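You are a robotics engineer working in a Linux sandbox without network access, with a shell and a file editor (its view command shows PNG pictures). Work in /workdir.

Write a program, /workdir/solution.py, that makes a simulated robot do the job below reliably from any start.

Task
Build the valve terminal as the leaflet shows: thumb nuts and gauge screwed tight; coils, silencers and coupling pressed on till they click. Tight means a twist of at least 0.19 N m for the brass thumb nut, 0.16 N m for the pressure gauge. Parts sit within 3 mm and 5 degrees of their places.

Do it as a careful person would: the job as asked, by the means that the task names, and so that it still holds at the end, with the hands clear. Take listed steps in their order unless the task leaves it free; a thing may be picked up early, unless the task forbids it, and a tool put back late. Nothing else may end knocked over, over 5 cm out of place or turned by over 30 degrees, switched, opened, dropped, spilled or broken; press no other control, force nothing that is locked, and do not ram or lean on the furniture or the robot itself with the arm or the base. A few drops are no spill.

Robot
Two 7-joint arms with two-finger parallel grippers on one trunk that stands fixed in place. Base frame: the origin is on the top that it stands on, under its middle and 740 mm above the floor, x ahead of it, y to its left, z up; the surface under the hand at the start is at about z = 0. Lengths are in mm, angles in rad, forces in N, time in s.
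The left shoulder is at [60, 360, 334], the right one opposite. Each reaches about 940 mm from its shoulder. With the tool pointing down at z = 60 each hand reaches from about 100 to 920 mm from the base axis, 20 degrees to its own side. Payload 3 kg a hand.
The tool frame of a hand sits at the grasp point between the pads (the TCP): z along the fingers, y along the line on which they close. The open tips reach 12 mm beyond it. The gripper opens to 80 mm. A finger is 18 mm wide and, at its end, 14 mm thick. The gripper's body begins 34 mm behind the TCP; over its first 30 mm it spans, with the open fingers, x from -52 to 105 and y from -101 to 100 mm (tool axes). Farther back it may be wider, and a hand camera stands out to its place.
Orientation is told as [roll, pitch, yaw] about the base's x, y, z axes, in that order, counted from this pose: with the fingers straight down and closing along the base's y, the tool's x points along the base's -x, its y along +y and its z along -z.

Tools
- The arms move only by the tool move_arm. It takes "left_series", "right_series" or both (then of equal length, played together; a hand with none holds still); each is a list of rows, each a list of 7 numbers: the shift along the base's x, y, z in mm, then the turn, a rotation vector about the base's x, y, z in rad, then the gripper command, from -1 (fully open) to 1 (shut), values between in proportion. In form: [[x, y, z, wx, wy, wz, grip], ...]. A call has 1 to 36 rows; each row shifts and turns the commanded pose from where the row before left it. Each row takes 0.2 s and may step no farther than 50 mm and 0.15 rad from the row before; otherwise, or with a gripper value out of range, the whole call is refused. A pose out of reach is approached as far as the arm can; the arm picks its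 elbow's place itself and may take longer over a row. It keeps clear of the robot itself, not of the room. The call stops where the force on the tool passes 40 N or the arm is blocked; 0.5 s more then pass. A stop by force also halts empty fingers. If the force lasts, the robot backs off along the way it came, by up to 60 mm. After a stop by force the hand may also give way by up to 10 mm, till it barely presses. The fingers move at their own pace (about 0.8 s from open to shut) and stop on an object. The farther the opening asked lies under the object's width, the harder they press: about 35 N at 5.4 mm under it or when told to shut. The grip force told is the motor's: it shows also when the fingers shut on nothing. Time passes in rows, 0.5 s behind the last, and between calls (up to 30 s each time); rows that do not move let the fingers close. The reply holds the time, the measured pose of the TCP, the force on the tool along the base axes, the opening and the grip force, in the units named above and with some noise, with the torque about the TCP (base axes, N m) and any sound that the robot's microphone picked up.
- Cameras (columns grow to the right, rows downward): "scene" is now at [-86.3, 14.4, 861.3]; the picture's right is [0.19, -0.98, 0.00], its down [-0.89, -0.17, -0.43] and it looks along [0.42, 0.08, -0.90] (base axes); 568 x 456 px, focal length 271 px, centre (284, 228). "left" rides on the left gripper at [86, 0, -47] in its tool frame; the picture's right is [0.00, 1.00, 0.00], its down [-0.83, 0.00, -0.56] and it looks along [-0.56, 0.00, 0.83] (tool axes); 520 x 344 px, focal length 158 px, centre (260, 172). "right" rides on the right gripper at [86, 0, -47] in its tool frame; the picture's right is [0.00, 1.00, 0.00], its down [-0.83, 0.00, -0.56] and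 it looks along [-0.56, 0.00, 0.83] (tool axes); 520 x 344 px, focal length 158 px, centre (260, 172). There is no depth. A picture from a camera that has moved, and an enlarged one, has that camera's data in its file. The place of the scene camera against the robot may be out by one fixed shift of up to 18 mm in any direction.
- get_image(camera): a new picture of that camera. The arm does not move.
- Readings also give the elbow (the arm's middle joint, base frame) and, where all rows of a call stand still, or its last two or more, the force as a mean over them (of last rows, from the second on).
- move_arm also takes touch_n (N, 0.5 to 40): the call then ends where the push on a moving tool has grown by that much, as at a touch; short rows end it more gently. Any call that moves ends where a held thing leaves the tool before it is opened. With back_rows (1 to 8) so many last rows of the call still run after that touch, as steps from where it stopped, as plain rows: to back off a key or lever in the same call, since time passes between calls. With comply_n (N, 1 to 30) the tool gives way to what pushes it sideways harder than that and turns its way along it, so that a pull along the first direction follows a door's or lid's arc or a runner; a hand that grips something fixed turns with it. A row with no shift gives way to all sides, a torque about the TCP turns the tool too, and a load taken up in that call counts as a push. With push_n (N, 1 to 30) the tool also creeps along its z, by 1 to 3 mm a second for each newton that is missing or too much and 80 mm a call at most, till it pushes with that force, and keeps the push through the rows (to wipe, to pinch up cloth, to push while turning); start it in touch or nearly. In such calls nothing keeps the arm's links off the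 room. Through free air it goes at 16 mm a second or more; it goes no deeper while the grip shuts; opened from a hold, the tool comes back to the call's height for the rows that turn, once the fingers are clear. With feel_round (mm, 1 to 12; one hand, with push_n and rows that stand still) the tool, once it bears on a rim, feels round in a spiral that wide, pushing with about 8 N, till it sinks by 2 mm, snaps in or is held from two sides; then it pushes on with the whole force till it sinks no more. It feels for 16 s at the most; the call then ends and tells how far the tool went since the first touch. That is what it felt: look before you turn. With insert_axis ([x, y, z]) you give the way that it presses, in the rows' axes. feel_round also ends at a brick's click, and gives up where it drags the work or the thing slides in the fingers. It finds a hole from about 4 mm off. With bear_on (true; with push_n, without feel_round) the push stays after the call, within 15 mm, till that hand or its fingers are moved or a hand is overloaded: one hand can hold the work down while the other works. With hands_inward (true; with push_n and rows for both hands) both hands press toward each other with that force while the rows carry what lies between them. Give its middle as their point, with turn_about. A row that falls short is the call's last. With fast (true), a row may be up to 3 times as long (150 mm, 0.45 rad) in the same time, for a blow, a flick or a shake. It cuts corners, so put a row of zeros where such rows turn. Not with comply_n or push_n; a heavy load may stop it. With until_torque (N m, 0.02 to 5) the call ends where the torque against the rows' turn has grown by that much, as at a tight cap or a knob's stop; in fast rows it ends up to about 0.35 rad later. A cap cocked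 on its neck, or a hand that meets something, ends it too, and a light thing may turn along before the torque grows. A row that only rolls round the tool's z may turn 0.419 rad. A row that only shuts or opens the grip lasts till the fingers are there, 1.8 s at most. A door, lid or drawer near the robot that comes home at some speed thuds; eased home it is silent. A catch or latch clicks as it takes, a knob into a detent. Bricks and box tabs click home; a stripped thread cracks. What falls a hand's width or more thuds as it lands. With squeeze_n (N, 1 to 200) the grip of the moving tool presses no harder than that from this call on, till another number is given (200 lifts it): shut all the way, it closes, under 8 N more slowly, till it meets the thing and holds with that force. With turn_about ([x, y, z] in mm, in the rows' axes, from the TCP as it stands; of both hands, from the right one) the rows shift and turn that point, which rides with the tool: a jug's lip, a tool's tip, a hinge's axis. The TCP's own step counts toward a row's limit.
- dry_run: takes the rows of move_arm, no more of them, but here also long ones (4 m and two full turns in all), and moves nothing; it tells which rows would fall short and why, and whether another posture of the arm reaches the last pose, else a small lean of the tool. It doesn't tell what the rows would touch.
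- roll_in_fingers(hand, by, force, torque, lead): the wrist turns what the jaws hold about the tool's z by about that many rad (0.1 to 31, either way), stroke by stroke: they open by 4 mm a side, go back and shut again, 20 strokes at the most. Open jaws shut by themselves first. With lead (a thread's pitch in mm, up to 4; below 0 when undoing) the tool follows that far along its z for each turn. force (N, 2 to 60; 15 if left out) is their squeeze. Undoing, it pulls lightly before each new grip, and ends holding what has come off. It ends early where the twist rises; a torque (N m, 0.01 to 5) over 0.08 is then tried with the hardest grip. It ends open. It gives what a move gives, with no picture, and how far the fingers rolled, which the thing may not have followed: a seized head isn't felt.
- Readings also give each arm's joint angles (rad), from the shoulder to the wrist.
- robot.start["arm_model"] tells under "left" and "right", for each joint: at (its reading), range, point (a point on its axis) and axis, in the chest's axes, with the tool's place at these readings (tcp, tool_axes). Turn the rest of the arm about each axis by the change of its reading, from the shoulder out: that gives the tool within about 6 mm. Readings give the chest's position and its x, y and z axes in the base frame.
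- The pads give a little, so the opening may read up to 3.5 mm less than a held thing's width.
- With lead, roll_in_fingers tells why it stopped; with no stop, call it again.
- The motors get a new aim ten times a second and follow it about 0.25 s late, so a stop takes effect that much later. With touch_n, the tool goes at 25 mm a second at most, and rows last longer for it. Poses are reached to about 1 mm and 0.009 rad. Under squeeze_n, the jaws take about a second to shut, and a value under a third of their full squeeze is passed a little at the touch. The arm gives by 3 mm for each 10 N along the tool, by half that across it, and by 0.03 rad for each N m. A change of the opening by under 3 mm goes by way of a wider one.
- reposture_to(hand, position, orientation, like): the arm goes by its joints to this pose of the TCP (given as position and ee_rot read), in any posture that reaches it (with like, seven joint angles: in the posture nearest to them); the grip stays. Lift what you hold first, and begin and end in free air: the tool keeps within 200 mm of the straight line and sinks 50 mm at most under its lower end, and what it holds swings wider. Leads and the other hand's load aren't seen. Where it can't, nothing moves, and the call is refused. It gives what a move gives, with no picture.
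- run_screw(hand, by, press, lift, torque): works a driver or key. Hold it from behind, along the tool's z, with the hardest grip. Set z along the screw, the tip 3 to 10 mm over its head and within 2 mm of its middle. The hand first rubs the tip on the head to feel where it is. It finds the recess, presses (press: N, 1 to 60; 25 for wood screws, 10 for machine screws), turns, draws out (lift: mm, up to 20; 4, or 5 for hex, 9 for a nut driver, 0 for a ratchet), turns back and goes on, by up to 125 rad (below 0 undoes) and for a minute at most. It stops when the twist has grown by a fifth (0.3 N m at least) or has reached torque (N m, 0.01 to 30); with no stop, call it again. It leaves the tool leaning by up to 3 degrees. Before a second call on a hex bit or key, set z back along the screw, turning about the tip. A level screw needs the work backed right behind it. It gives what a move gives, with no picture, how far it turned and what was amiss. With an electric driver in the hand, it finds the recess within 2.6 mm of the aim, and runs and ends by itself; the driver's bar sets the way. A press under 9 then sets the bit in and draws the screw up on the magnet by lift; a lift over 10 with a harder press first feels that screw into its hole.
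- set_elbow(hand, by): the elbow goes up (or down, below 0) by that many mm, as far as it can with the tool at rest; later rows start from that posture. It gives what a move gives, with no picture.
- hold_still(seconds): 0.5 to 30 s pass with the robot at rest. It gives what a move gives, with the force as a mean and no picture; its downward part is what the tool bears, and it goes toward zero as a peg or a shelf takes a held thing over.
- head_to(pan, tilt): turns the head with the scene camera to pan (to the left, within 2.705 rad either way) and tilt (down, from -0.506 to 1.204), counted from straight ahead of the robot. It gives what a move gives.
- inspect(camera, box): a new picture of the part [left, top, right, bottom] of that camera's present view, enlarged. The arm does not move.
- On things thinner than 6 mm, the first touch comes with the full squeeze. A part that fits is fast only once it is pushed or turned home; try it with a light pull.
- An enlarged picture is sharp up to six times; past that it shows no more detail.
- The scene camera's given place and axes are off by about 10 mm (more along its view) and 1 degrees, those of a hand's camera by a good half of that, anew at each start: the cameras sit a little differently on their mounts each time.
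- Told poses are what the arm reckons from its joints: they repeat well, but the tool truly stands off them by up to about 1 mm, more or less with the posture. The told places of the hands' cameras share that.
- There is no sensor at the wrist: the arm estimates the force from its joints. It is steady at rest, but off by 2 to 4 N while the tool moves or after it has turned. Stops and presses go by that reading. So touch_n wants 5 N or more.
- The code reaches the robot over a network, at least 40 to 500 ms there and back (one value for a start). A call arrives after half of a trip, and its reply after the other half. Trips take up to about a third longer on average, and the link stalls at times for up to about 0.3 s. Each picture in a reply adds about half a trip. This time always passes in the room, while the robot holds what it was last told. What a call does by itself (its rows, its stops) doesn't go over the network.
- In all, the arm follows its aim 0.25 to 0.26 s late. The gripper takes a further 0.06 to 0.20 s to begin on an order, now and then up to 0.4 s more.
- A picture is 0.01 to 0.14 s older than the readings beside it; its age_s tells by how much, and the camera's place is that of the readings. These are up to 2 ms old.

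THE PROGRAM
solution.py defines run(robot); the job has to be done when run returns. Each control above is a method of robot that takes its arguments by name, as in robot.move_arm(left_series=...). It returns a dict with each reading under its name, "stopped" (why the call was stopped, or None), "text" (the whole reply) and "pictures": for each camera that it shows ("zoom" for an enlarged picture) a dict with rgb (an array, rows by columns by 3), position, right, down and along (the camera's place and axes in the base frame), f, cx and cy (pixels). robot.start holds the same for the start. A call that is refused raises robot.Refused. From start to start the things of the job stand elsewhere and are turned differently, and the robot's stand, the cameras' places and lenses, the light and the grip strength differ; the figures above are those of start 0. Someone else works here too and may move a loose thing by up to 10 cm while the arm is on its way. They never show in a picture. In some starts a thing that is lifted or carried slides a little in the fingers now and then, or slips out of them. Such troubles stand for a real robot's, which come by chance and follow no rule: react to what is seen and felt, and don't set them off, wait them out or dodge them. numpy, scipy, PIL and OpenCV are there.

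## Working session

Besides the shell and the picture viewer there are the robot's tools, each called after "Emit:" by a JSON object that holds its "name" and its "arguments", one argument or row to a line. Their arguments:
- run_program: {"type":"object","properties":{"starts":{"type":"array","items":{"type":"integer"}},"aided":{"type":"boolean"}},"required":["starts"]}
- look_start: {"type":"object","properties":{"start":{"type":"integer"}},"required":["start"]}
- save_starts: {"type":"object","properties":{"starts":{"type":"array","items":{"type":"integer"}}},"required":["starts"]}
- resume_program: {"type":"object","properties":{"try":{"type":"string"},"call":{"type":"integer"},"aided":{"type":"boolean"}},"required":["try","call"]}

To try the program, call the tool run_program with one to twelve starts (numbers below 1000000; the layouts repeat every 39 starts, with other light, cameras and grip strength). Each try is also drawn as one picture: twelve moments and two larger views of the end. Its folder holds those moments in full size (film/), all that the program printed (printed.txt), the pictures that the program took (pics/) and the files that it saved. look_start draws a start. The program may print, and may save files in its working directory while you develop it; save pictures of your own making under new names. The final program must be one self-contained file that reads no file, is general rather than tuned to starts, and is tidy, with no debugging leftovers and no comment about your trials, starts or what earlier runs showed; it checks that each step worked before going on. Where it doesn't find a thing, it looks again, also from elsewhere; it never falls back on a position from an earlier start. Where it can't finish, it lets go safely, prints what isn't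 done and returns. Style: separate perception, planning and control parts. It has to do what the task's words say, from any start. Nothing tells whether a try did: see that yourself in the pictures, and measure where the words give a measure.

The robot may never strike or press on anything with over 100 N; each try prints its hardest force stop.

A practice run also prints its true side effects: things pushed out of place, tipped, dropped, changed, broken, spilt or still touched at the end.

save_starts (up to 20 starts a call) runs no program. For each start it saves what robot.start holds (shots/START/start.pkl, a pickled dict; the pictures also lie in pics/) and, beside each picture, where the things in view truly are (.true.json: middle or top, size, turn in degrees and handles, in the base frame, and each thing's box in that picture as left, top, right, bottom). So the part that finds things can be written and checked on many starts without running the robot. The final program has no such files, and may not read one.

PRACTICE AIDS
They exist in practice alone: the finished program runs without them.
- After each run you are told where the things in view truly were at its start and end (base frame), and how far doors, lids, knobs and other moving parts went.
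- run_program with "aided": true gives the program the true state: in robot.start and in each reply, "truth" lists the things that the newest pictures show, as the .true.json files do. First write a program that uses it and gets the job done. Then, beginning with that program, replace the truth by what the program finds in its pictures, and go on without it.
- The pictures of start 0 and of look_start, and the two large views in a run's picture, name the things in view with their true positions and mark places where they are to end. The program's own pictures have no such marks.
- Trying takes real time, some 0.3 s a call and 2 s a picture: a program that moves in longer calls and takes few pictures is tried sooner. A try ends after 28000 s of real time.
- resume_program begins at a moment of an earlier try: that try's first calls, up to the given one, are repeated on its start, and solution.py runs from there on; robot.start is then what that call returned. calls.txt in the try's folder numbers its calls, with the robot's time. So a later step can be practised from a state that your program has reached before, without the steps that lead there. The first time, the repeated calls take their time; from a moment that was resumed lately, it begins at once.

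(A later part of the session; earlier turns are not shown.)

```bash
cd /workdir && cat src/d_planning.py
```

```text
# ======================================================================================================================
# Planning
# ======================================================================================================================

SIDES = {"right": -1, "left": 1}
SHOULDERS = {side: np.array([60.0, 360 * sign, 334]) for side, sign in SIDES.items()}
JOINT_LOW = np.array([-2.862, -1.728, -2.862, 0.47, -2.862, -0.576, -3.648])
JOINT_HIGH = np.array([2.862, 1.728, 2.862, 3.0, 2.862, 3.124, 2.077])
# Out at the side and back, where an arm is least in the way of the other one and of the scene camera.
PARKED = np.array([-2.6, -0.3, 0.3, 2.4, 0.1, 1.04, -0.06])
UPPER_ARM, FOREARM, WRIST = np.array([82.5, 0, 316]), np.array([-82.5, 0, 384]), np.array([-88.0, 0, 207])
# Balls that fill the links of the right arm: the joint in whose frame each is given, its middle and its radius.
LINK_BALLS = np.array(
    [(0, 0, y, z, 56) for y, z in ((0, -150), (-15, -110), (-40, -65), (-74, 0), (-20, 0))]
    + [(1, 0, y, z, 56) for y, z in ((20, 0), (74, 0), (40, 65), (15, 110), (0, 150), (0, 195), (0, 235))]
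    + [(2, 40, 25, 275, 56), (2, 82, 55, 316, 57), (3, 0, -55, 0, 57), (3, 0, 0, 0, 55), (3, -42, -25, 42, 56)]
    + [(4, 0, *ball) for ball in ((0, -300, 56), (0, -260, 56), (0, -215, 56), (45, -175, 42), (80, -125, 28),
                                  (88, -85, 28), (90, -45, 34), (84, 0, 45), (45, 0, 45))]
    + [(5, 0, -8, 0, 50), (5, -45, 0, 0, 48)] + [(5, -88, 0, z, 45) for z in (-36, 0, 45, 85)], float)
PILLARS = (((60, -360), 74), ((60, 360), 74), ((0, 0), 50))  # where the arms' columns and the mast stand; their radii
BERTH, GRAZE = 23.0, 3.0  # the distance that the robot keeps between its own parts, and how much of it it may give up
CLEAR_HEIGHT = 102.0  # above everything on the manifold and round it
TURNINGS = ((0, 1), (0.4, 1), (0, 0.6))  # the shares of a way during which the tool may turn
LEANS = (0.3, -0.3, 0.6, -0.52, -0.61, 0.78, 0.88, 0.93, 0.98, 1.05)
DODGES = ((0.25, 0), (-0.25, 0), (0.45, 0), (-0.45, 0), (0, 6), (0, -6))
RANDOM = np.random.default_rng(0)
PUT_ON, RUN_DOWN, TIGHTEN = "put on", "run down", "tighten"


def agenda():
    """The work in its order. One nut alone would lever the bar up, so it is tightened only when both are down."""
    first_nut, second_nut = (step for step in STEPS if step.part is NUT)
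    for step in STEPS:
        yield PUT_ON, step
        if step is first_nut:
            yield RUN_DOWN, step
        elif step.part.thread:
            yield from ((TIGHTEN, each) for each in ((step, first_nut, step) if step is second_nut else (step,)))


def tool_pose(position, heading, lean=0.0):
    """The tool pointing down, its camera looking toward the heading; with a lean its body goes that way."""
    return pose(position, (0, 0, heading)) @ pose(turn=(0, lean + PI, 0))


def heading_of(tool):
    return bearing(tool[:3, 1]) - PI / 2


def about(axis, angles):
    """Rotation matrices about y (axis 1) or z (axis 2)."""
    first, second = (axis + 1) % 3, (axis + 2) % 3
    matrix = np.zeros((*np.shape(angles), 3, 3))
    matrix[..., axis, axis] = 1
    matrix[..., first, first] = matrix[..., second, second] = np.cos(angles)
    matrix[..., second, first] = np.sin(angles)
    matrix[..., first, second] = -matrix[..., second, first]
    return matrix


def rod(start, end, radius):
    """A cylinder between two points, as solids and their pose."""
    way = unit(end - start)
    turn = unit(np.cross((0, 0, 1), way) + 1e-7) * angle_between(way, (0, 0, 1))
    return [cylinder(radius, (0, norm(end - start)))], pose(start, turn)


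# The fixed parts of the robot, with the berth that it keeps from them.
MAST = [rod(np.zeros(3), np.array([-160.0, 0, 835]), 18 + BERTH),
        ([cylinder(50, (0, 88)), box((-110, 70), (-28, 28), (88, 108))], pose())]
COLUMNS = [([cylinder(80 + BERTH, (0, 160)), cylinder(56 + BERTH, (0, 410)), box((-177, 0), (-93, 93), (0, 123))],
            pose(shoulder * (1, 1, 0))) for shoulder in SHOULDERS.values()]


def trunk_gap(points, radii=0.0):
    """How much nearer some points, or balls round them, may come to the fixed parts of the robot."""
    if np.min(points[:, 0] - radii) > 200:
        return np.inf
    return min((gaps(solids, carried(inv(frame), points)) - radii).min() for solids, frame in MAST + COLUMNS)


def elbow_height(joints):
    """How far the elbow is over the shoulder."""
    return np.cos(joints[..., 1]) * UPPER_ARM[2] - np.sin(joints[..., 1]) * np.cos(joints[..., 2]) * UPPER_ARM[0]


def awkwardness(joints):
    """It grows as joints near their stops, as the arm twists, as the elbow drops, and as the arm stretches."""
    return (2 * np.maximum(0.5 - np.minimum(joints - JOINT_LOW, JOINT_HIGH - joints), 0).sum(-1)
            + np.abs(joints) @ (0.05, 0, 0.2, 0, 0.5, 0, 0.1) + np.maximum(150 - elbow_height(joints), 0) / 60
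            + 3 * np.maximum(1.2 - joints[..., 3], 0))


# Poses of the tool along a way, and the joint angles at each.
Trace = namedtuple("Trace", "tools postures")


class Kinematics:
    """The links of one arm. The left one is the right one's mirror image."""

    def __init__(self, side):
        self.side, self.shoulder = side, SHOULDERS[side]
        self.mirror = np.diag([1.0, -SIDES[side], 1])

    def frames(self, joints):
        """The axes of each joint's frame, which are mirrored in the left arm, and their origins."""
        turns = self.mirror @ list(itertools.accumulate(map(about, (2, 1) * 4, joints), np.matmul))
        elbow = self.shoulder + turns[2] @ UPPER_ARM
        wrist = elbow + turns[3] @ FOREARM
        return turns, np.array([self.shoulder] * 3 + [elbow, wrist, wrist, wrist + turns[5] @ WRIST])

    def chain(self, joints):
        """The tool's pose, and a point on each joint's axis and that axis."""
        turns, points = self.frames(joints)
        tool = pose(points[6])
        tool[:3, :3] = turns[6] @ self.mirror
        return tool, points, turns[range(7), :, (2, 1, 2, 1, 2, 1, 2)] * self.mirror[1, 1]

    def balls(self, joints):
        """The balls that fill the links, and then points all over the gripper: middle and radius of each."""
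        turns, points = self.frames(joints)
        joint = LINK_BALLS[:, 0].astype(int)
        links = points[joint] + np.einsum("nij,nj->ni", turns[joint], LINK_BALLS[:, 1:4])
        gripper = points[6] + GRIPPER_POINTS @ turns[6].T
        return np.c_[links, LINK_BALLS[:, 4]], np.c_[gripper, np.zeros(len(gripper))]

    def screens(self, joints):
        """The links as they stand in a camera's way."""
        tool, points, axes = self.chain(joints)
        shoulder, elbow, wrist = points[2:5]
        foot = shoulder * (1, 1, 0)
        return [rod(foot, shoulder, 76), ([box((-160, 25), (-92, 92), (0, 12))], pose(foot)),
                rod(shoulder - 135 * axes[1], shoulder + 135 * axes[1], 66), rod(shoulder, elbow, 90),
                rod(elbow - 115 * axes[3], elbow + 115 * axes[3], 66), rod(elbow, wrist, 95),
                rod(wrist, carried(tool, (0, 0, -207)), 70)]

    def elbow_room(self, joints):
        """How much nearer the arm may come to the trunk, to the other arm when that is parked, and to itself."""
        links, gripper = self.balls(joints)
        outer = np.vstack([links[14:], gripper])
        pairs = (outer, PARKED_BESIDE[self.side]), (outer[7:], links[:12]), (gripper, links[12:24])
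        return min(trunk_gap(outer[:, :3], outer[:, 3]),
                   *((cdist(a[:, :3], b[:, :3]) - a[:, 3:] - b[:, 3]).min() - BERTH for a, b in pairs))

    def postures(self, tool):
        """Joint angles that give a pose, and how awkward each posture is; the easiest first."""
        last = np.arange(JOINT_LOW[6], JOINT_HIGH[6], 0.04)
        hand = self.mirror @ tool[:3, :3] @ self.mirror @ about(2, -last)
        wrist = self.mirror @ (tool[:3, 3] - self.shoulder) - hand @ WRIST
        upper, fore = norm(UPPER_ARM), norm(FOREARM)
        bends = np.arctan2(UPPER_ARM[0], UPPER_ARM[2]) - np.arctan2(FOREARM[0], FOREARM[2])
        found = []
        with np.errstate(invalid="ignore"):
            q4 = np.arccos((np.sum(wrist ** 2, 1) - upper ** 2 - fore ** 2) / (2 * upper * fore)) + bends
            in_forearm, in_hand = FOREARM + about(1, -q4) @ UPPER_ARM, np.einsum("nij,ni->nj", hand, wrist)
            spread = np.arccos(in_forearm[:, 2] / np.hypot(in_hand[:, 0], in_hand[:, 2]))
            for wrist_sign in (1, -1):
                q6 = wrapped(wrist_sign * spread - np.arctan2(in_hand[:, 0], in_hand[:, 2]))
                q5 = wrapped(bearing(in_forearm.T) - bearing(np.einsum("nij,nj->in", about(1, q6), in_hand)))
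                arm = hand @ about(1, -q6) @ about(2, -q5) @ about(1, -q4)
                for sign in (1, -1):
                    found.append(np.c_[bearing(sign * arm[:, :, 2].T), sign * np.arccos(arm[:, 2, 2]),
                                       np.arctan2(sign * arm[:, 2, 1], -sign * arm[:, 2, 0]), q4, q5, q6, last]
                                 [wrist[:, 2] > -200])
            joints = np.vstack(found)
            joints = joints[(np.minimum(joints - JOINT_LOW, JOINT_HIGH - joints).min(1) > 0.08)
                            & (elbow_height(joints) > -40)]
        costs = awkwardness(joints)
        return joints[np.argsort(costs)], np.sort(costs)

    def strain(self, tool):
        """How awkward the easiest posture is at a pose, and how near that lies to either arm's column."""
        crowding = max(320 - norm(tool[:2, 3] - self.shoulder[:2] * (1, -1)), 0) / 40
        cramping = 2 * ramp(self.polar(tool)[0], 350, 320)
        return min(self.postures(raised(tool, 20) if cramping else tool)[1], default=np.inf) + crowding + cramping

    def solve(self, joints, goal):
        """The posture that gives a pose with the least motion of the joints. None if the arm falls short."""
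        low, high = JOINT_LOW + 0.02, JOINT_HIGH - 0.02
        before = np.inf
        for _ in range(30):
            tool, points, axes = self.chain(joints)
            shift, turn = difference(tool, goal)
            miss = np.r_[shift / 300, turn]
            if norm(miss) < 0.005:
                return joints
            if norm(miss) > 0.97 * before:
                break
            before = norm(miss)
            slopes, free = np.vstack([np.cross(axes, tool[:3, 3] - points).T / 300, axes.T]), np.ones(7, bool)
            for _ in range(2):
                step = (slopes * free).T @ np.linalg.solve(slopes * free @ slopes.T + 1e-3 * np.eye(6), miss)
                free &= ((joints > low) | (step > 0)) & ((joints < high) | (step < 0))
            joints = np.clip(joints + step / max(1, np.abs(step).max() / 0.15), low, high)
        return None

    def trace(self, joints, tools, load, then=()):
        """The poses as the arm can follow them, and go straight on through those that come then. None if it can't.

        Near its column the elbow and the wrist come to their stops. The tool is leaned as far as it takes to spare
        them, without hanging lower for it, except at the poses that come then.
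        """
        stages, lean, traced = [(tool, 0.6) for tool in tools], 0.0, Trace([], [])
        least = min(self.elbow_room(joints) - 1, -GRAZE)
        for start, end in zip([tools[-1], *then], then):
            stages += [(tool, 0.6) for tool in between(start, end)[:-1]] + [(end, 0)]
        for tool, give in stages:
            axis, spare = self.chain(joints)[2][5], 0.09 if give else 0.04
            for lean in np.arange(max(lean - 0.12, 0), give, 0.06) if give else (0,):
                goal = lifted(moved(tool, turn=lean * axis), load, lowest(tool, load)) if lean else tool
                found = self.solve(joints, goal)
                if found is not None and min(JOINT_HIGH[3] - found[3], found[5] - JOINT_LOW[5]) > spare:
                    break
            else:
                return None
            if self.elbow_room(found) < least:
                return None
            joints = found
            traced.tools.append(goal)
            traced.postures.append(joints)
        return traced

    def arrivals(self, joints, goal, then, load):
        """Unlike postures at the goal from which the arm gets on through the poses that come then, the best first."""
        first, tried = (then or [goal])[0], []
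        postures, costs = self.postures(first)
        postures = postures[np.argsort(costs + 0.1 * norm(postures - joints, axis=1))]
        elbow_room = functools.cache(lambda k: self.elbow_room(postures[k]))
        for least, (k, posture) in itertools.product((14, 2, 1 - GRAZE), enumerate(postures)):
            if all(norm(posture - other) > 0.7 for other in tried) and elbow_room(k) > least:
                tried.append(posture)
                upward = self.trace(posture, between(first, goal, 30), load)
                if upward and self.trace(upward.postures[-1], upward.tools[-1:], load, then):
                    yield upward.postures[-1]

    def polar(self, tool):
        """Radius and bearing of the tool about the arm's column."""
        offset = tool[:2, 3] - self.shoulder[:2]
        return norm(offset), bearing(offset)

    def place(self, radius, azimuth, z):
        return self.shoulder * (1, 1, 0) + radius * level(azimuth) + (0, 0, z)


PARKED_BESIDE = {side: Kinematics(other).balls(PARKED)[0][:17] for side, other in itertools.permutations(SIDES)}


class Room:
    """What the hand has to keep clear of: the table, the robot's pillars and the given things."""

    def __init__(self, things):
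        self.points = np.vstack([thing.points() for thing in things] + [np.zeros((0, 3))])

    def near(self, point, radius, above=-1.0):
        room = Room([])
        room.points = self.points[(norm(self.points[:, :2] - point[:2], axis=1) < radius) & (self.points[:, 2] > above)]
        return room

    def gap(self, solids, frame):
        """The distance of solids from the things, counted up to 30 mm."""
        points = carried(inv(frame), self.points)
        low = np.min([solid.middle - solid.half for solid in solids], 0) - 30
        high = np.max([solid.middle + solid.half for solid in solids], 0) + 30
        return gaps(solids, points[((points > low) & (points < high)).all(1)]).min(initial=30.0)

    def clearance(self, tool, opening, load=None):
        """The distance of the hand, and of the load that it holds, from the things.

        It is below zero also where they are in the table or too near the robot.
        """
        body, tips = carried(tool, HAND_POINTS), carried(tool, finger_corners(opening))
        spare = trunk_gap(np.vstack([body, tips]))
        if min(body[:, 2].min() - 1, tips[:, 2].min(), spare - 0.8) < 0.7:
            return -1.0
        clearance = self.gap(HAND_BODY + fingers(opening), tool)
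        if load:
            clearance = min(clearance, self.gap(load.kind.solids, tool @ load.pose))
            spare = min(spare, trunk_gap(carried(tool, load.points()[::7])) + BERTH / 2)
< truncated lines 279-520 >
...sh=False).x
        yield Grasp(placed(*best), width, width, as_held(thing, placed(*best)), 12)


def visit(room, tool, width, plays):
    """How the hand best stands at a pose, with one of the given plays between each pad and the thing."""
    best = Visit(np.inf, tool, width)
    for play in plays:
        clearance = room.clearance(tool, width + 2 * play)
        cost = max(10 - clearance, 0) ** 2 / 8 + (plays[0] - play) / 3
        if clearance > 1.0 and cost < best.cost:
            best = Visit(cost, tool, width + 2 * play)
        if clearance > 10:
            break
    return best


def corrected(pick, change):
    """The pose of a visit after a small change, or after as much of it as keeps the hand clear of the robot."""
    tools = between(pick.tool, change @ pick.tool, 0.3)
    return next((tool for tool in reversed(tools) if Room([]).clearance(tool, pick.opening) > 0), pick.tool)


def seatings(room, seat, grasp):
    """The ways in which the hand can stand with its load on the seat, or on the beginning of its thread."""
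    part, slant = grasp.load.kind, skew(grasp.load)
    if slant > (1.1 if part.clicks or part.thread else 0.3):
        return []
    room = room.near(seat[:3, 3], 300, above=MANIFOLD_TOP + 1 if slant < 0.15 or part is PLATE else -1.0)
    return [visit(room, raised(seat, part.thread) @ spin(angle) @ inv(grasp.load.pose), grasp.width, (7, 4, 2.5))
            for angle in np.arange(0, 2 * PI - 0.01, part.period or PI / 8)]


def restings(grasp, rest):
    """Poses of the tool, over the origin, in which it sets its load down in a way of resting, or all but does."""
    load, hand = grasp.load, np.vstack([HAND_POINTS, finger_corners(grasp.width)])
    for twist in (0, PI)[:1 if load.kind.period > PI else 2]:
        exact = rest @ spin(twist) @ inv(load.pose)
        lean = np.arctan2(exact[2, 0], -exact[2, 2])
        if abs(exact[2, 1]) > 0.1:
            continue
        for short in (0, 0.07, 0.14, 0.21):
            tool = exact @ pose(turn=(0, -np.sign(lean) * short, 0))
            tool = raised(tool, 0.3 - carried(tool, load.points())[:, 2].min())
            lift = max(1 - carried(tool, hand)[:, 2].min(), 3 - carried(tool, HAND_POINTS)[:, 2].min(), 0)
            if lift < 3:
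                yield moved(tool, (*-carried(tool, load.middle)[:2], lift))
                break


def lookouts(arm, point, heading, room):
    """Poses from which the hand's camera looks at a point on the table, the handiest first."""
    options = []
    for way, (back, height) in itertools.product(np.arange(12) * PI / 6, ((20, 150), (110, 170), (200, 220))):
        tool = tool_pose((*(point - back * level(way))[:2], height), way)
        cost = arm.strain(tool) + 0.5 * abs(wrapped(way - heading)) + back / 70
        eye = carried(tool, (86, 0, -47))
        sight = eye + np.linspace(0, 0.8, 12)[:, None] * (point - eye)
        if cost < np.inf and all(norm(sight[:, :2] - place, axis=1).min() > radius + 10 for place, radius in PILLARS):
            options.append((cost, tool))
    for cost, tool in sorted(options, key=lambda option: option[0]):
        if room.is_free([tool], 80, None, margin=20):
            yield cost, tool


def blind_spot(unseen, manifold):
    """The middle of the largest patch among the unseen spots on which a part could stand. None if there is none."""
    for place, radius in PILLARS:
        unseen = unseen[norm(unseen[:, :2] - place, axis=1) > radius + 15]
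    if not len(unseen):
        return None
    company = KDTree(unseen).query_ball_point(unseen, 100, return_length=True)
    best = np.argmax(company * np.exp(-norm((unseen - manifold[:3, 3]) / (250, 450, 1), axis=1) ** 2))
    return unseen[best] if company[best] > 2 else None


def calibration_poses(arm, manifold):
    """Poses that differ in place, height and heading, and in which the hand's camera sees the manifold."""
    radius, azimuth = arm.polar(manifold)
    middle = arm.place(np.clip(radius, 350, 640), azimuth, 0)
    return [tool_pose(middle + carried(spin(azimuth), offset), azimuth + turn)
            for offset, turn in (((0, 70, 210), -0.3), ((20, 50, 130), -0.9), ((-10, 0, 125), 0),
                                 ((20, -50, 130), 0.9), ((0, -70, 210), 0.3))]


# A way to get a thing: with which arm, how the hand stands for it, and either its grasp or by how much it is dragged.
Plan = namedtuple("Plan", "cost side thing pick grasp drag", defaults=[None] * 5)
# A way to turn a part on its seat: with which arm, from which pose of the tool, with which opening, by which angle.
Stroke = namedtuple("Stroke", "cost side tool opening angle")


class Planner:
    """Chooses how things are taken and left. It shuns the poses at which something has gone wrong before."""

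    DETOUR = 9.0  # the cost of setting a thing down and taking it anew
    # The kinds of grasps that are tried in turn, and the cost under which a plan is good enough to try no more.
    CHOICES = ((lambda room, thing: grasps(thing), DETOUR),
               (lambda room, thing: grasps(thing, LEANS), 2.5 * DETOUR),
               (lambda room, thing: grasps(thing, (0, *LEANS), DODGES), 3 * DETOUR),
               (roomiest_grasps, np.inf))

    def __init__(self, bench):
        self.bench, self.setbacks, self.detours, self.reach = bench, [], [], {}
        self.arms = {side: Kinematics(side) for side in bench.frames}

    def room(self, without=None):
        return Room([thing for thing in self.bench.things() if thing is not without])

    def misgiving(self, side, tool):
        offsets = [difference(other, tool) for each, other in self.setbacks if each == side]
        turns = np.array([norm(turn) for shift, turn in offsets if norm(shift) < 20])
        return len(turns) + 2 * np.sum(turns < 0.45) ** 2 + 2 * np.sum(turns < 0.04)

    def is_urgent(self, thing):
        """Whether a part lies on the manifold, or where the growing terminal would later keep the hand from it."""
        if thing.middle[2] > MANIFOLD_TOP + 1:
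            return True
        last = max(step.number for step in STEPS if step.part is thing.kind)
        terminal = [Thing(step.part, self.bench.frame @ step.seat) for step in STEPS[:last]]
        failures = sum(norm(tool[:2, 3] - thing.middle[:2]) < 30 for _, tool in self.setbacks)
        if last <= len(self.bench.seated) or failures > 4 or distance(thing.points()[::9], terminal) > 120:
            return False
        room = Room(self.bench.fixed + terminal).near(thing.middle, 320)
        return all(visit(room, each.tool, each.width, (5,)).cost > 5 for each in grasps(thing))

    def attainable(self, side, tool):
        """Whether an arm can come down to a pose from above, which near the robot is not a matter of course."""
        if all(norm(tool[:2, 3] - place) > radius + 275 for place, radius in PILLARS):
            return True
        key = (side, *np.round(tool[:3, 3] / 8), *np.round(tool[:3, 2], 1), *np.round(2 * tool[:2, 1]))
        if key not in self.reach:
            self.reach[key] = any(map(len, self.arms[side].arrivals(PARKED, lifted(tool), [tool], None)))
        return self.reach[key]

    def effort(self, side, each):
        """The cost of a visit for one arm."""
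        return each.cost + (each.cost < np.inf and self.arms[side].strain(each.tool) + self.misgiving(side, each.tool))

    def easiest(self, side, visits):
        """The visit that suits an arm best, with the arm's effort as its cost."""
        best = Visit(np.inf, None, None)
        for each in sorted(visits, key=lambda each: each.cost):
            if each.cost >= best.cost:
                break
            cost = self.effort(side, each)
            if cost < best.cost and self.attainable(side, each.tool):
                best = each._replace(cost=cost)
        return best

    def seating(self, side, step, grasp):
        return self.easiest(side, seatings(self.room(), self.bench.seat(step, side), grasp))

    def stroke(self, step, busy):
        """The best way to turn the part of a step about its thread. None if there is none."""
        part, strokes, notch = step.part, [], PI / 16
        room = Room([Thing(thing.kind, raised(thing.pose, 4 * (thing in self.bench.loose)))
                     for thing in self.bench.things() if thing is not self.bench.on_seat(step)])
        for (side, arm), play in itertools.product(self.arms.items(), (4, 2.5)):
            place, opening = carried(self.bench.seat(step, side), (0, 0, part.holds[0][1])), part.widths[1] + 2 * play
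            near, tools = room.near(place, 300, MANIFOLD_TOP + 1), [tool_pose(place, k * notch) for k in range(32)]
            barred = np.array([k * notch for k, tool in enumerate(tools) if near.clearance(tool, opening) < 1.5])
            for middle in tools:
                for joints, strain in itertools.islice(zip(*arm.postures(middle)), 1):
                    free = np.abs(wrapped(barred - heading_of(middle))).min(initial=PI) - notch
                    half = min(free, joints[6] - JOINT_LOW[6] - 0.4, JOINT_HIGH[6] - joints[6] - 0.4, 2.2)
                    if half > 0.15:
                        start = moved(middle, turn=(0, 0, half))
                        cost = strain + part.thread / half - play / 3 + (side != busy) + self.misgiving(side, start)
                        strokes.append(Stroke(cost, side, start, opening, 2 * half))
        return min(strokes, key=lambda stroke: stroke.cost, default=None)

    def clearings(self, side):
        """Free places that suit this arm and the one nearest to the manifold, after a detour both; the best first."""
        outward = np.abs(carried(inv(self.bench.frame), self.bench.spots) - WORK_AREA.middle) - WORK_AREA.half
        spots = self.bench.spots[self.bench.seen & (outward[:, :2].max(1) < -110)]
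        others = np.vstack([self.room().points[::3], self.bench.spots[~self.bench.seen]])
        costs = np.maximum(110 - KDTree(others[:, :2]).query(spots[:, :2])[0], 0) / 12
        for each in self.arms if self.detours else (side, next(iter(self.arms))):
            costs += np.maximum(np.abs(norm(spots[:, :2] - SHOULDERS[each][:2], axis=1) - 480) - 100, 0) / 50
        costs += np.maximum(170 - spots[:, 0], 0) / 10
        chosen = []
        for spot in spots[np.argsort(costs)[:150]]:
            if all(norm(spot - other) > 60 for other in chosen):
                chosen.append(spot)
        return chosen[:4]

    def righting(self, side, room, thing):
        """The cost of leaving a thing other than upright: it tips over, or has to be taken again from its top."""
        rest = thing.settled()
        tool = tool_pose((*rest.middle[:2], 30), bearing(rest.pose[:3, 2]), 1.0)
        return (25 * abs(rest.tilt() - thing.tilt()) + 6 * rest.tilt()
                + (rest.tilt() > 1.2 and min(self.effort(side, visit(room, tool, 56, (9,))), 10)))

    def resting(self, side, grasp):
        """How the hand best sets its load down in a free place, as nearly upright as it can."""
        room, part, visits = self.room(), grasp.load.kind, []
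        ways = [tool for rest in part.rests for tool in restings(grasp, rest)]
        for spot in self.clearings(side):
            near = room.near(spot, 300)
            for tool, angle in itertools.product(ways, np.arange(8) * PI / 4):
                each = visit(near, pose(spot, (0, 0, angle)) @ tool, grasp.width, (8,))
                if each.cost < np.inf:
                    left = Thing(part, each.tool @ grasp.load.pose)
                    visits.append(each._replace(cost=each.cost + self.righting(side, near, left)))
        return self.easiest(side, visits)

    def picks(self, things, grasps_of, busy):
        """The ways to take up one of the things, the cheapest first. Changing from the busy arm costs something."""
        plans = []
        for thing in things:
            room = self.room(without=thing).near(thing.middle, 320)
            for grasp in grasps_of(room, thing):
                pick = visit(room, grasp.tool, grasp.span, (9, 5, 2.5))
                cost = 3 * (1 - thing.match) + grasp.cost
                plans += [Plan(cost + self.effort(side, pick) + 1.5 * (side != busy), side, thing, pick, grasp)
                          for side in self.arms]
        return sorted(plans, key=lambda plan: plan.cost)

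    def plan(self, step, things, busy):
        """The best way to take up one of the things: to seat it, else to set it down better. None if there is none."""
        best, endings, detour = Plan(np.inf), {}, self.DETOUR * (1 + self.detours.count(step.part))
        for grasps_of, enough in self.CHOICES:
            for plan in self.picks(things, grasps_of, busy):
                if plan.cost >= best.cost:
                    break
                if not self.attainable(plan.side, plan.pick.tool):
                    continue
                key = (plan.side, plan.thing.kind, *np.round(plan.grasp.load.pose.ravel(), 1))
                if key not in endings:
                    cost = self.seating(plan.side, step, plan.grasp).cost if plan.thing.kind is step.part else np.inf
                    endings[key] = cost if cost < np.inf else detour + self.resting(plan.side, plan.grasp).cost
                cost = plan.cost + endings[key] + 3 * skew(plan.grasp.load)
                if cost < best.cost:
                    best = plan._replace(cost=cost)
            if best.cost < enough:
                break
        return best if best.thing else None

    def drag(self, things):
        """The best way to drag a flat thing under the fingertips to where it can be taken. None if there is none."""
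        plans = []
        for thing, side in itertools.product([thing for thing in things if thing.kind in (BAR, PLATE)], (-1, 1)):
            room, part = self.room(without=thing).near(thing.middle, 400), thing.kind
            tool = tool_pose(thing.middle + (0, 0, part.size[2] / 2 + TIP), bearing(thing.pose[:3, 0]) + side * PI / 2)
            pick, margin = Visit(0, tool, min(part.size[0] - 30, 40)), min(room.gap(part.solids, thing.pose), 5) - 0.5
            for way in map(level, np.arange(12) * PI / 6):
                for length in range(0, 130, 8):
                    there = Thing(part, moved(thing.pose, length * way))
                    if room.gap(part.solids, there.pose) < margin or room.clearance(moved(tool, length * way),
                                                                                    pick.opening) < 1.5:
                        break
                    cost = length / 30 + min(visit(room, each.tool, each.width, (9, 5)).cost + each.cost
                                             for each in grasps(there))
                    plans += [Plan(cost + self.effort(side, pick), side, thing, pick, drag=length * way)
                              for side in self.arms if cost < np.inf]
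        return min([plan for plan in plans if plan.cost < np.inf], key=lambda plan: plan.cost, default=None)
```

```bash
cd /workdir && grep -n "^class \|^def \|    def " src/c_perception.py && sed -n '/^class Bench/,$p' src/c_perception.py
```

```text
5:def colour_shares(colours):
15:def table_grey(colours):
24:def camera_pose(picture):
32:class View:
35:    def __init__(self, picture, correction, screens):
50:    def sample(self, points):
63:def expected_edges(kind, eye, grain):
79:def hidden(points, eye, things):
88:def find_edges(view, kind, frame, reach, others=()):
102:    def likeness(wanted, other):
123:def fit_pose(views, thing, leeway, others=(), axes=np.eye(3), reach=4.0, pivot=None):
149:def best_first(scored):
157:class Ground:
164:    def __init__(self, views, low, high, height=0.0):
182:    def point(self, cells):
186:    def along_sight(self, points, z):
191:    def widened(self, mask, by):
195:    def render(self, thing):
205:    def shows(self, points):
211:    def explain(self, thing, margin=2.5):
219:    def score(self, thing, seed=None):
250:    def polish(self, thing, swing):
259:    def seeds(self, colour):
276:    def holes(self, mask):
280:    def readings(self, seed, kinds, floors):
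301:    def recognise(self, kinds, floors, judge):
322:def find_manifold(views, low, high, yaws):
346:def find_leaflet(ground, manifold):
360:def usual_leaflet(manifold):
365:def calibrate(views, sightings, manifold, manifold_leeway):
374:    def unpack(values):
377:    def misses(values, matches):
382:    def rough_match(view, sighting):
386:    def edge_match(view, frame, reach):
402:def calibrate_closely(views, sightings, manifold):
416:def best_fit(views, readings, others, least):
423:def fit_resting(views, thing, others):
434:def fit_load(views, tool, load):
448:def fit_seated(views, thing, others):
460:class Bench:
463:    def __init__(self, frames):
471:    def fix(self, thing):
477:    def things(self):
480:    def seat(self, step, side):
483:    def on_seat(self, step):
486:    def built(self):
489:    def in_view(self, ground, points):
492:    def has_room_for(self, thing):
496:    def take_stock(self, views, points):
506:        def shown(thing):
509:        def judge(readings):
541:    def floors(self, kind, point, slack):
class Bench:
    """What is known of the bench: the manifold, the parts seated on it, and all that lies or stands round it."""

    def __init__(self, frames):
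        self.frames = frames  # the manifold's pose as each arm has measured it, the nearer arm's first
        self.frame = next(iter(frames.values()))
        self.fixed, self.keep_out, self.seated, self.loose = [], [Thing(SURROUNDINGS, self.frame)], [], []
        area = surface(WORK_AREA, 25)
        self.spots = carried(self.frame, area[area[:, 2] == 0])
        self.fix(Thing(MANIFOLD, self.frame))

    def fix(self, thing):
        """Notes a thing that stays where it is. No part is looked for under it."""
        self.fixed.append(thing)
        self.spots = self.spots[KDTree(thing.points()[:, :2]).query(self.spots[:, :2])[0] > 15]
        self.seen = np.zeros(len(self.spots), bool)

    def things(self):
        return self.fixed + self.keep_out + self.seated + self.loose

    def seat(self, step, side):
        return self.frames[side] @ step.seat

    def on_seat(self, step):
        return self.seated[step.number] if step.number < len(self.seated) else None

    def built(self):
        return self.fixed + self.seated

    def in_view(self, ground, points):
        return ground.shows(points) & ~hidden(points, ground.eye, self.built())

    def has_room_for(self, thing):
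        inside = gaps([WORK_AREA], carried(inv(self.frame), [thing.middle * (1, 1, 0)]))[0] <= 0
        return inside and distance(thing.middle, self.built()) > 0

    def take_stock(self, views, points):
        """Renews what is known round the points: first checks the known parts, then looks for others.

        Gives the things that were found there. One that was clearly seen before is kept in mind if it is missed once.
        """
        ground = Ground(views, points.min(0), points.max(0))
        foreign = [thing for thing in self.loose if thing.kind not in PARTS and thing.match > 0.7]
        for thing in self.built() + foreign:
            ground.explain(thing, 8 if thing.kind is LEAFLET else 3.5)

        def shown(thing):
            return self.in_view(ground, thing.points()[::5]).mean()

        def judge(readings):
            return best_fit(views, readings, self.built(), 0.5) if readings[0].kind in PARTS else readings[0]

        found = []
        for thing in sorted(self.loose, key=lambda thing: -thing.match):
            if thing.kind in PARTS and shown(thing) > 0.6:
                again = ground.polish(thing, 0.06 * bool(thing.kind.period))[1]
                if again.match > 0.15 and norm(again.middle - thing.middle) < 10:
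                    again = best_fit(views, [again, Thing(thing.kind, thing.pose, again.match)], self.built(), 0.65)
                    if again:
                        found.append(again)
                        ground.explain(again)
        found += [thing for thing in ground.recognise((*PARTS, HOLDER, CAP), self.floors, judge)
                  if shown(thing) > 0.6 and self.has_room_for(thing)]
        shading = self.built() + [thing for thing in found + self.loose if thing.kind is not CLUTTER]
        found = [thing for thing in found if thing.kind is not CLUTTER or distance(thing.middle, shading) > 16]
        kept = []
        for thing in self.loose:
            missed = thing not in foreign and shown(thing) > 0.9
            thing.match -= 0.5 * missed
            if thing.match >= 0 and not any(norm(other.middle - thing.middle) < 20 for other in found
                                            if other.kind is thing.kind or (missed and other.match > thing.match)):
                kept.append(thing)
        self.loose = found + kept
        self.seen |= self.in_view(ground, self.spots) & self.in_view(ground, self.spots + (0, 0, 40))
        for thing in found:
            rail = Thing(RAIL, moved(self.frame, (thing.middle - self.frame[:3, 3]) * (1, 1, 0)))
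            if thing.kind is PLATE and abs(thing.pose[2, 3] - RAIL_TOP) < 1 and all(
                    norm(rail.middle - other.middle) > 15 for other in self.keep_out):
                self.keep_out.append(rail)
        return found

    def floors(self, kind, point, slack):
        """The heights at which a thing within some slack of a point may rest: on a level, or loosely on its seat."""
        floors = [RAIL_TOP, 0] if kind is PLATE else [0]
        for thing in self.fixed[:1] + [thing for thing in self.seated if thing.kind.period]:
            body = thing.kind.solids[0]
            top = carried(thing.pose, body.middle + body.half)[2]
            if gaps([body], carried(inv(thing.pose), [(*point[:2], top)]))[0] < 5 + slack * top / 40:
                floors.append(round(top))
        for step in STEPS:
            near = norm((self.frame @ step.seat)[:2, 3] - point[:2]) < 15 + slack
            if step.part is kind and near and not self.on_seat(step):
                floors.append(step.seat[2, 3] + kind.thread + 5 * kind.clicks)
        return list(dict.fromkeys(floors))
```

Emit:
{"name": "save_starts", "arguments": {
  "starts": [35,74,113]
}}

```text
shots/35: start.pkl, pics/000_scene.true.json, pics/000_right.true.json, pics/000_left.true.json
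shots/74: start.pkl, pics/000_scene.true.json, pics/000_right.true.json, pics/000_left.true.json
shots/113: start.pkl, pics/000_scene.true.json, pics/000_right.true.json, pics/000_left.true.json
```

```bash
cd /workdir && sed -n 149,321p src/c_perception.py && sed -n 416,460p src/c_perception.py
```

```text
def best_first(scored):
    return sorted(scored, key=lambda each: -each[0])


# A patch of one colour in a Ground: its middle cell, the bearing of its length, its area and all its cells.
Seed = namedtuple("Seed", "colour cell way area cells")


class Ground:
    """Pictures from one place, laid flat on a level plane as a map of colours in which things are recognised."""

    CELL = 1.25
    HALO, RIM = 6, 12  # the layers of merit behind those of the six colours
    NUDGES = np.array(list(itertools.product(range(-3, 4), repeat=2)))

    def __init__(self, views, low, high, height=0.0):
        self.eye, self.low, self.height = views[0].pose[:3, 3], np.array(low[:2], float), height
        self.shape = tuple(np.ceil((np.array(high[:2]) - self.low) / self.CELL).astype(int))
        colours, self.shown = np.ones((*self.shape, 3), np.float32), np.zeros(self.shape, bool)
        rims = np.zeros(self.shape, np.float32)
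        points = self.point(np.moveaxis(np.indices(self.shape), 0, -1))
        for view in views:
            tile, shown = view.sample(points)
            bright = np.log(tile.max(2) + 0.2)
            slope = np.hypot(cv2.Sobel(bright, -1, 1, 0), cv2.Sobel(bright, -1, 0, 1))
            colours[shown], rims[shown] = tile[shown], (slope * ~self.widened(~shown, 3))[shown]
            self.shown |= shown
        self.shares, self.brightness = colour_shares(colours), np.log(colours.max(2) + 0.2)
        self.merit = np.concatenate([1.6 * self.shares - 0.6, -0.8 * self.shares,
                                     [cv2.blur(ramp(rims, 0.1, 0.5), (2, 2)) * 0.6 - 0.2]]) * self.shown
        self.merit[PALE] = 0.7 * (self.shares[PALE] - 1) * self.shown
        self.open = self.shown.copy()

    def point(self, cells):
        cells = np.asarray(cells)
        return np.concatenate([self.low + cells * self.CELL, np.full((*cells.shape[:-1], 1), self.height)], -1)

    def along_sight(self, points, z):
        """Where the lines of sight through the points cross a height."""
        rays = points - self.eye
        return self.eye + rays * (z - self.eye[2]) / np.minimum(rays[..., 2:], -1)

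    def widened(self, mask, by):
        size = 2 * round(by / self.CELL) + 1
        return cv2.dilate(mask.astype(np.uint8), cv2.getStructuringElement(cv2.MORPH_ELLIPSE, (size, size))) > 0

    def render(self, thing):
        """The cells around a thing, the solid that each shows (-1 for none), and the height at which it does."""
        corners = (self.along_sight(carried(thing.pose, thing.kind.corners), self.height)[:, :2] - self.low) / self.CELL
        low = np.clip(corners.min(0) - 4, 0, np.array(self.shape) - 1).astype(int)
        high = np.clip(corners.max(0) + 5, low + 1, self.shape).astype(int)
        cells = np.moveaxis(np.indices(high - low), 0, -1) + low
        back = inv(thing.pose)
        reach, met = cast(thing.kind.solids, carried(back, self.eye), carried(back, self.point(cells).reshape(-1, 3)))
        return cells, met.reshape(high - low), (self.eye[2] + reach * (self.height - self.eye[2])).reshape(high - low)

    def shows(self, points):
        """Which of the points lie in what the pictures show."""
        cells = np.round((self.along_sight(points, self.height)[:, :2] - self.low) / self.CELL).astype(int)
        inside = np.clip(cells, 0, np.array(self.shape) - 1)
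        return self.shown[tuple(inside.T)] & (cells == inside).all(1)

    def explain(self, thing, margin=2.5):
        """Marks what a known thing covers, so that nothing else is recognised in it but on the manifold's bare top."""
        cells, met, heights = self.render(thing)
        bare = (thing.kind is MANIFOLD) & (met == 0) & (heights > MANIFOLD_TOP - 0.5)
        rows, columns = cells[self.widened((met >= 0) & self.widened(~bare, 1.3), margin)].T
        self.open[rows, columns] = False
        self.merit[:, rows, columns] = 0

    def score(self, thing, seed=None):
        """Slides a thing to where it covers its own colours best, beginning with its patch of the seed's colour on
        the seed. Gives the area that it explains there, and the thing."""
        cells, met, heights = self.render(thing)
        colours, body = thing.kind.colours[met], met >= 0
        vivid = (colours != PALE) & (colours != ANY)
        anchor = vivid if seed is None else colours == seed.colour
        if anchor.sum() < 6 or (seed and anchor.sum() > 5 * seed.area):
            return 0.0, Thing(thing.kind, thing.pose, 0.0)
        outside = ~self.widened(body, 1.3)
        masks = [(colour, colours == colour) for colour in set(thing.kind.colours) - {PALE, ANY}]
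        masks += [(self.HALO + colour, self.widened(mask, 3.8) & outside) for colour, mask in masks]
        masks += [(PALE, (colours == PALE) & ~self.widened(vivid, 1.3)),
                  (self.RIM, (colours != ANY) & self.widened(~body, 1.3))]
        spots = np.vstack([cells[mask] for _, mask in masks])
        layers = np.concatenate([np.full(mask.sum(), layer) for layer, mask in masks])
        shift = np.round(seed.cell - cells[anchor].mean(0)).astype(int) if seed else np.zeros(2, int)
        for _ in range(25):
            inside = ((spots + shift >= 3) & (spots + shift < np.array(self.shape) - 3)).all(1)
            places = (spots[inside] + shift) @ (self.shape[1], 1)
            totals = self.merit.take(layers[inside] * self.shown.size + places
                                     + (self.NUDGES @ (self.shape[1], 1))[:, None]).sum(1)
            nudge = self.NUDGES[np.argmax(totals - 0.05 * norm(self.NUDGES, axis=1))]
            shift = shift + nudge
            if np.abs(nudge).max() < 3 or totals.max() < 0:
                break
        visible = self.open.take(places[(layers[inside] > PALE) & (layers[inside] < self.HALO)]).sum()
        nearness = (self.eye[2] - heights[vivid].mean()) / (self.eye[2] - self.height)
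        frame = moved(thing.pose, (*(shift * self.CELL * nearness), 0))
        return totals.max(), Thing(thing.kind, frame, totals.max() / (max(visible, 0.5 * vivid.sum()) + 20))

    def polish(self, thing, swing):
        """The best score of a thing over ever finer turns about the vertical."""
        best = self.score(thing)
        while swing * thing.kind.size.max() > 2:
            tries = [moved(best[1].pose, turn=(0, 0, turn), about=best[1].middle) for turn in (-swing, swing)]
            best = best_first([best] + [self.score(Thing(thing.kind, frame)) for frame in tries])[0]
            swing /= 2
        return best

    def seeds(self, colour):
        """The patches of a colour that nothing explains yet, the largest first. Long thin yellow ones are tape."""
        mask = (self.shares[colour] > 0.5) & self.open
        masks = [~self.widened(~self.widened(mask, 2.5), 2.5)]
        if colour == YELLOW:
            thick = self.widened(~self.widened(~(mask | self.holes(mask)), 6.3), 6.3)
            masks = [thick, mask & ~self.widened(thick, 1.3)]
        seeds = []
        for thin, mask in enumerate(masks):
            count, labels, stats, _ = cv2.connectedComponentsWithStats(mask.astype(np.uint8))
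            for label, (left, top, width, height, area) in zip(range(1, count), stats[1:]):
                if area >= 12 and not (thin and max(width, height) * self.CELL > 60):
                    cells = np.argwhere(labels[top:top + height, left:left + width] == label) + (top, left)
                    way = bearing(np.linalg.eigh(np.cov(cells.T))[1][:, 1])
                    seeds.append(Seed(colour, cells.mean(0), way, area, cells))
        return sorted(seeds, key=lambda seed: -seed.area)

    def holes(self, mask):
        _, labels, stats, _ = cv2.connectedComponentsWithStats((~mask).astype(np.uint8), connectivity=4)
        return stats[labels, cv2.CC_STAT_AREA] * self.CELL ** 2 < 200

    def readings(self, seed, kinds, floors):
        """What a patch may be, the likeliest first. The usual way of resting is favoured, and always among them."""
        scored, usual = [], {}
        for kind in (kind for kind in kinds if seed.colour in kind.colours):
            heights = floors(kind, self.along_sight(self.point(seed.cell), 20), 30)
            for order, (floor, rest) in enumerate(itertools.product(heights, kind.rests)):
                period = kind.period if abs(rest[2, 2]) > 0.99 else 2 * PI
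                spot = self.along_sight(self.point(seed.cell), floor + kind.middle[2])
                tries = [self.score(Thing(kind, pose((*spot[:2], floor), (0, 0, seed.way + yaw)) @ rest), seed)
                         for yaw in np.arange(0, max(period - 0.1, 0.1), PI / 6)]
                tries = [self.polish(thing, PI / 12 if period else 0)
                         for _, thing in best_first(tries)[:1 if order else 3] if thing.match > 0.2 * bool(order)]
                for area, thing in best_first(tries)[:3 if kind is VALVE else 1]:
                    usual.setdefault(kind, thing)
                    if order:
                        area, thing.match = 0.9 * area, 0.82 * thing.match
                    if thing.match > 0.42 and floor in floors(kind, thing.middle, 0):
                        scored.append((area, thing))
        likely = [thing for area, thing in best_first(scored)[:6] if area > 0.7 * best_first(scored)[0][0]]
        return list(dict.fromkeys(likely + [usual.get(thing.kind, thing) for thing in likely]))

    def recognise(self, kinds, floors, judge):
        """The things that the coloured patches show. The judge tells which reading of a patch is right, if any."""
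        found, strange = [], {}
        for colour in (GREEN, RED, YELLOW, BLUE, DARK, DARK, YELLOW):
            for seed in self.seeds(colour)[:25]:
                if self.open[tuple(seed.cells.T)].mean() < 0.4 or tuple(seed.cell) in strange:
                    continue
                readings = self.readings(seed, kinds, floors)
                thing = readings and judge(readings)
                if thing:
                    found.append(thing)
                    self.explain(thing)
                else:
                    strange[tuple(seed.cell)] = seed
        for seed in strange.values():
            shadow = seed.colour == DARK and np.median(self.brightness[tuple(seed.cells.T)]) > np.log(0.47)
            if seed.area > 60 and seed.colour != YELLOW and self.open[tuple(seed.cells.T)].mean() > 0.6 and not shadow:
                found.append(Thing(CLUTTER, pose((*self.along_sight(self.point(seed.cell), 10)[:2], 0)), 0.0))
        return found


def best_fit(views, readings, others, least):
    """Of some readings of a thing, the one whose edges agree best with the views, refined. None if none does well."""
    fits = [fit_pose(views, reading, ON_LEVEL, others) for reading in readings]
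    best = best_first([(fit.match + 0.6 * reading.match, fit) for fit, reading in zip(fits, readings)])[0][1]
    return best if best.match > least else None


def fit_resting(views, thing, others):
    """Refines the pose of a thing that rests on a level, and makes sure which way up it stands."""
    kind, fit = thing.kind, fit_pose(views, thing, ON_LEVEL, others)
    if kind not in UNDERSIDES or abs(thing.pose[2, 2]) < 0.9:
        return fit
    turned = Thing(kind, thing.pose @ moved(pose(), turn=UPSIDE_DOWN, about=kind.middle))
    upright, over = sorted((fit, fit_pose(views, turned, ON_LEVEL, others, reach=6.0)), key=Thing.tilt)
    marks = fit_pose(views, Thing(UNDERSIDES[kind], over.pose), np.divide(ON_LEVEL, 50), others, reach=1.2)
    return over if marks.match > 0.3 and over.match > upright.match - 0.1 else upright


def fit_load(views, tool, load):
    """Where a held thing sits in the tool's frame. Since it was last seen, it may have slid down or swivelled."""
    expected, kind = tool @ load.pose, load.kind
    freedom = dict(axes=spin(bearing(tool[:3, 1]))[:3, :3],
                   pivot=np.clip(carried(inv(load.pose), (0, 0, 4)), kind.corners.min(0), kind.corners.max(0)))
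    firm = fit_pose(views, Thing(kind, expected), (0.12, 0.35, 0.1, 0.002, 0.001, 0.004), reach=2.5, **freedom)
    tries = [(firm.match + 0.12, firm)]
    for drop in (1, 3, 5, 7, 9) if firm.match < 0.75 else ():
        slid = fit_pose(views, Thing(kind, raised(expected, -drop)), (0.12, 0.025, 0.5, 0.012, 0.001, 0.004), **freedom)
        tries.append((slid.match - drop / 100, slid))
    best = best_first(tries)[0][1]
    return Thing(kind, inv(tool) @ best.pose, best.match)


def fit_seated(views, thing, others):
    """A part as the views show it on its seat, or above it on its thread. None if they do not show it there."""
    part = thing.kind
    leeway = (0.4, 0.4, 3 if part.thread else 0.4, 0.005, 0.005, 0.02)
    fits = [fit_pose(views, Thing(part, raised(thing.pose, height)), leeway, others, reach=3.0)
            for height in range(0, part.thread + 1, 3)]
    best = max(fits, key=lambda fit: fit.match)
    shift = best.pose[:3, 3] - thing.pose[:3, 3]
    clear = best.match > (0.65 if part.period else 0.45)
    return best if clear and norm(shift[:2]) < 2.5 and shift[2] < part.thread + 2 else None


class Bench:
```

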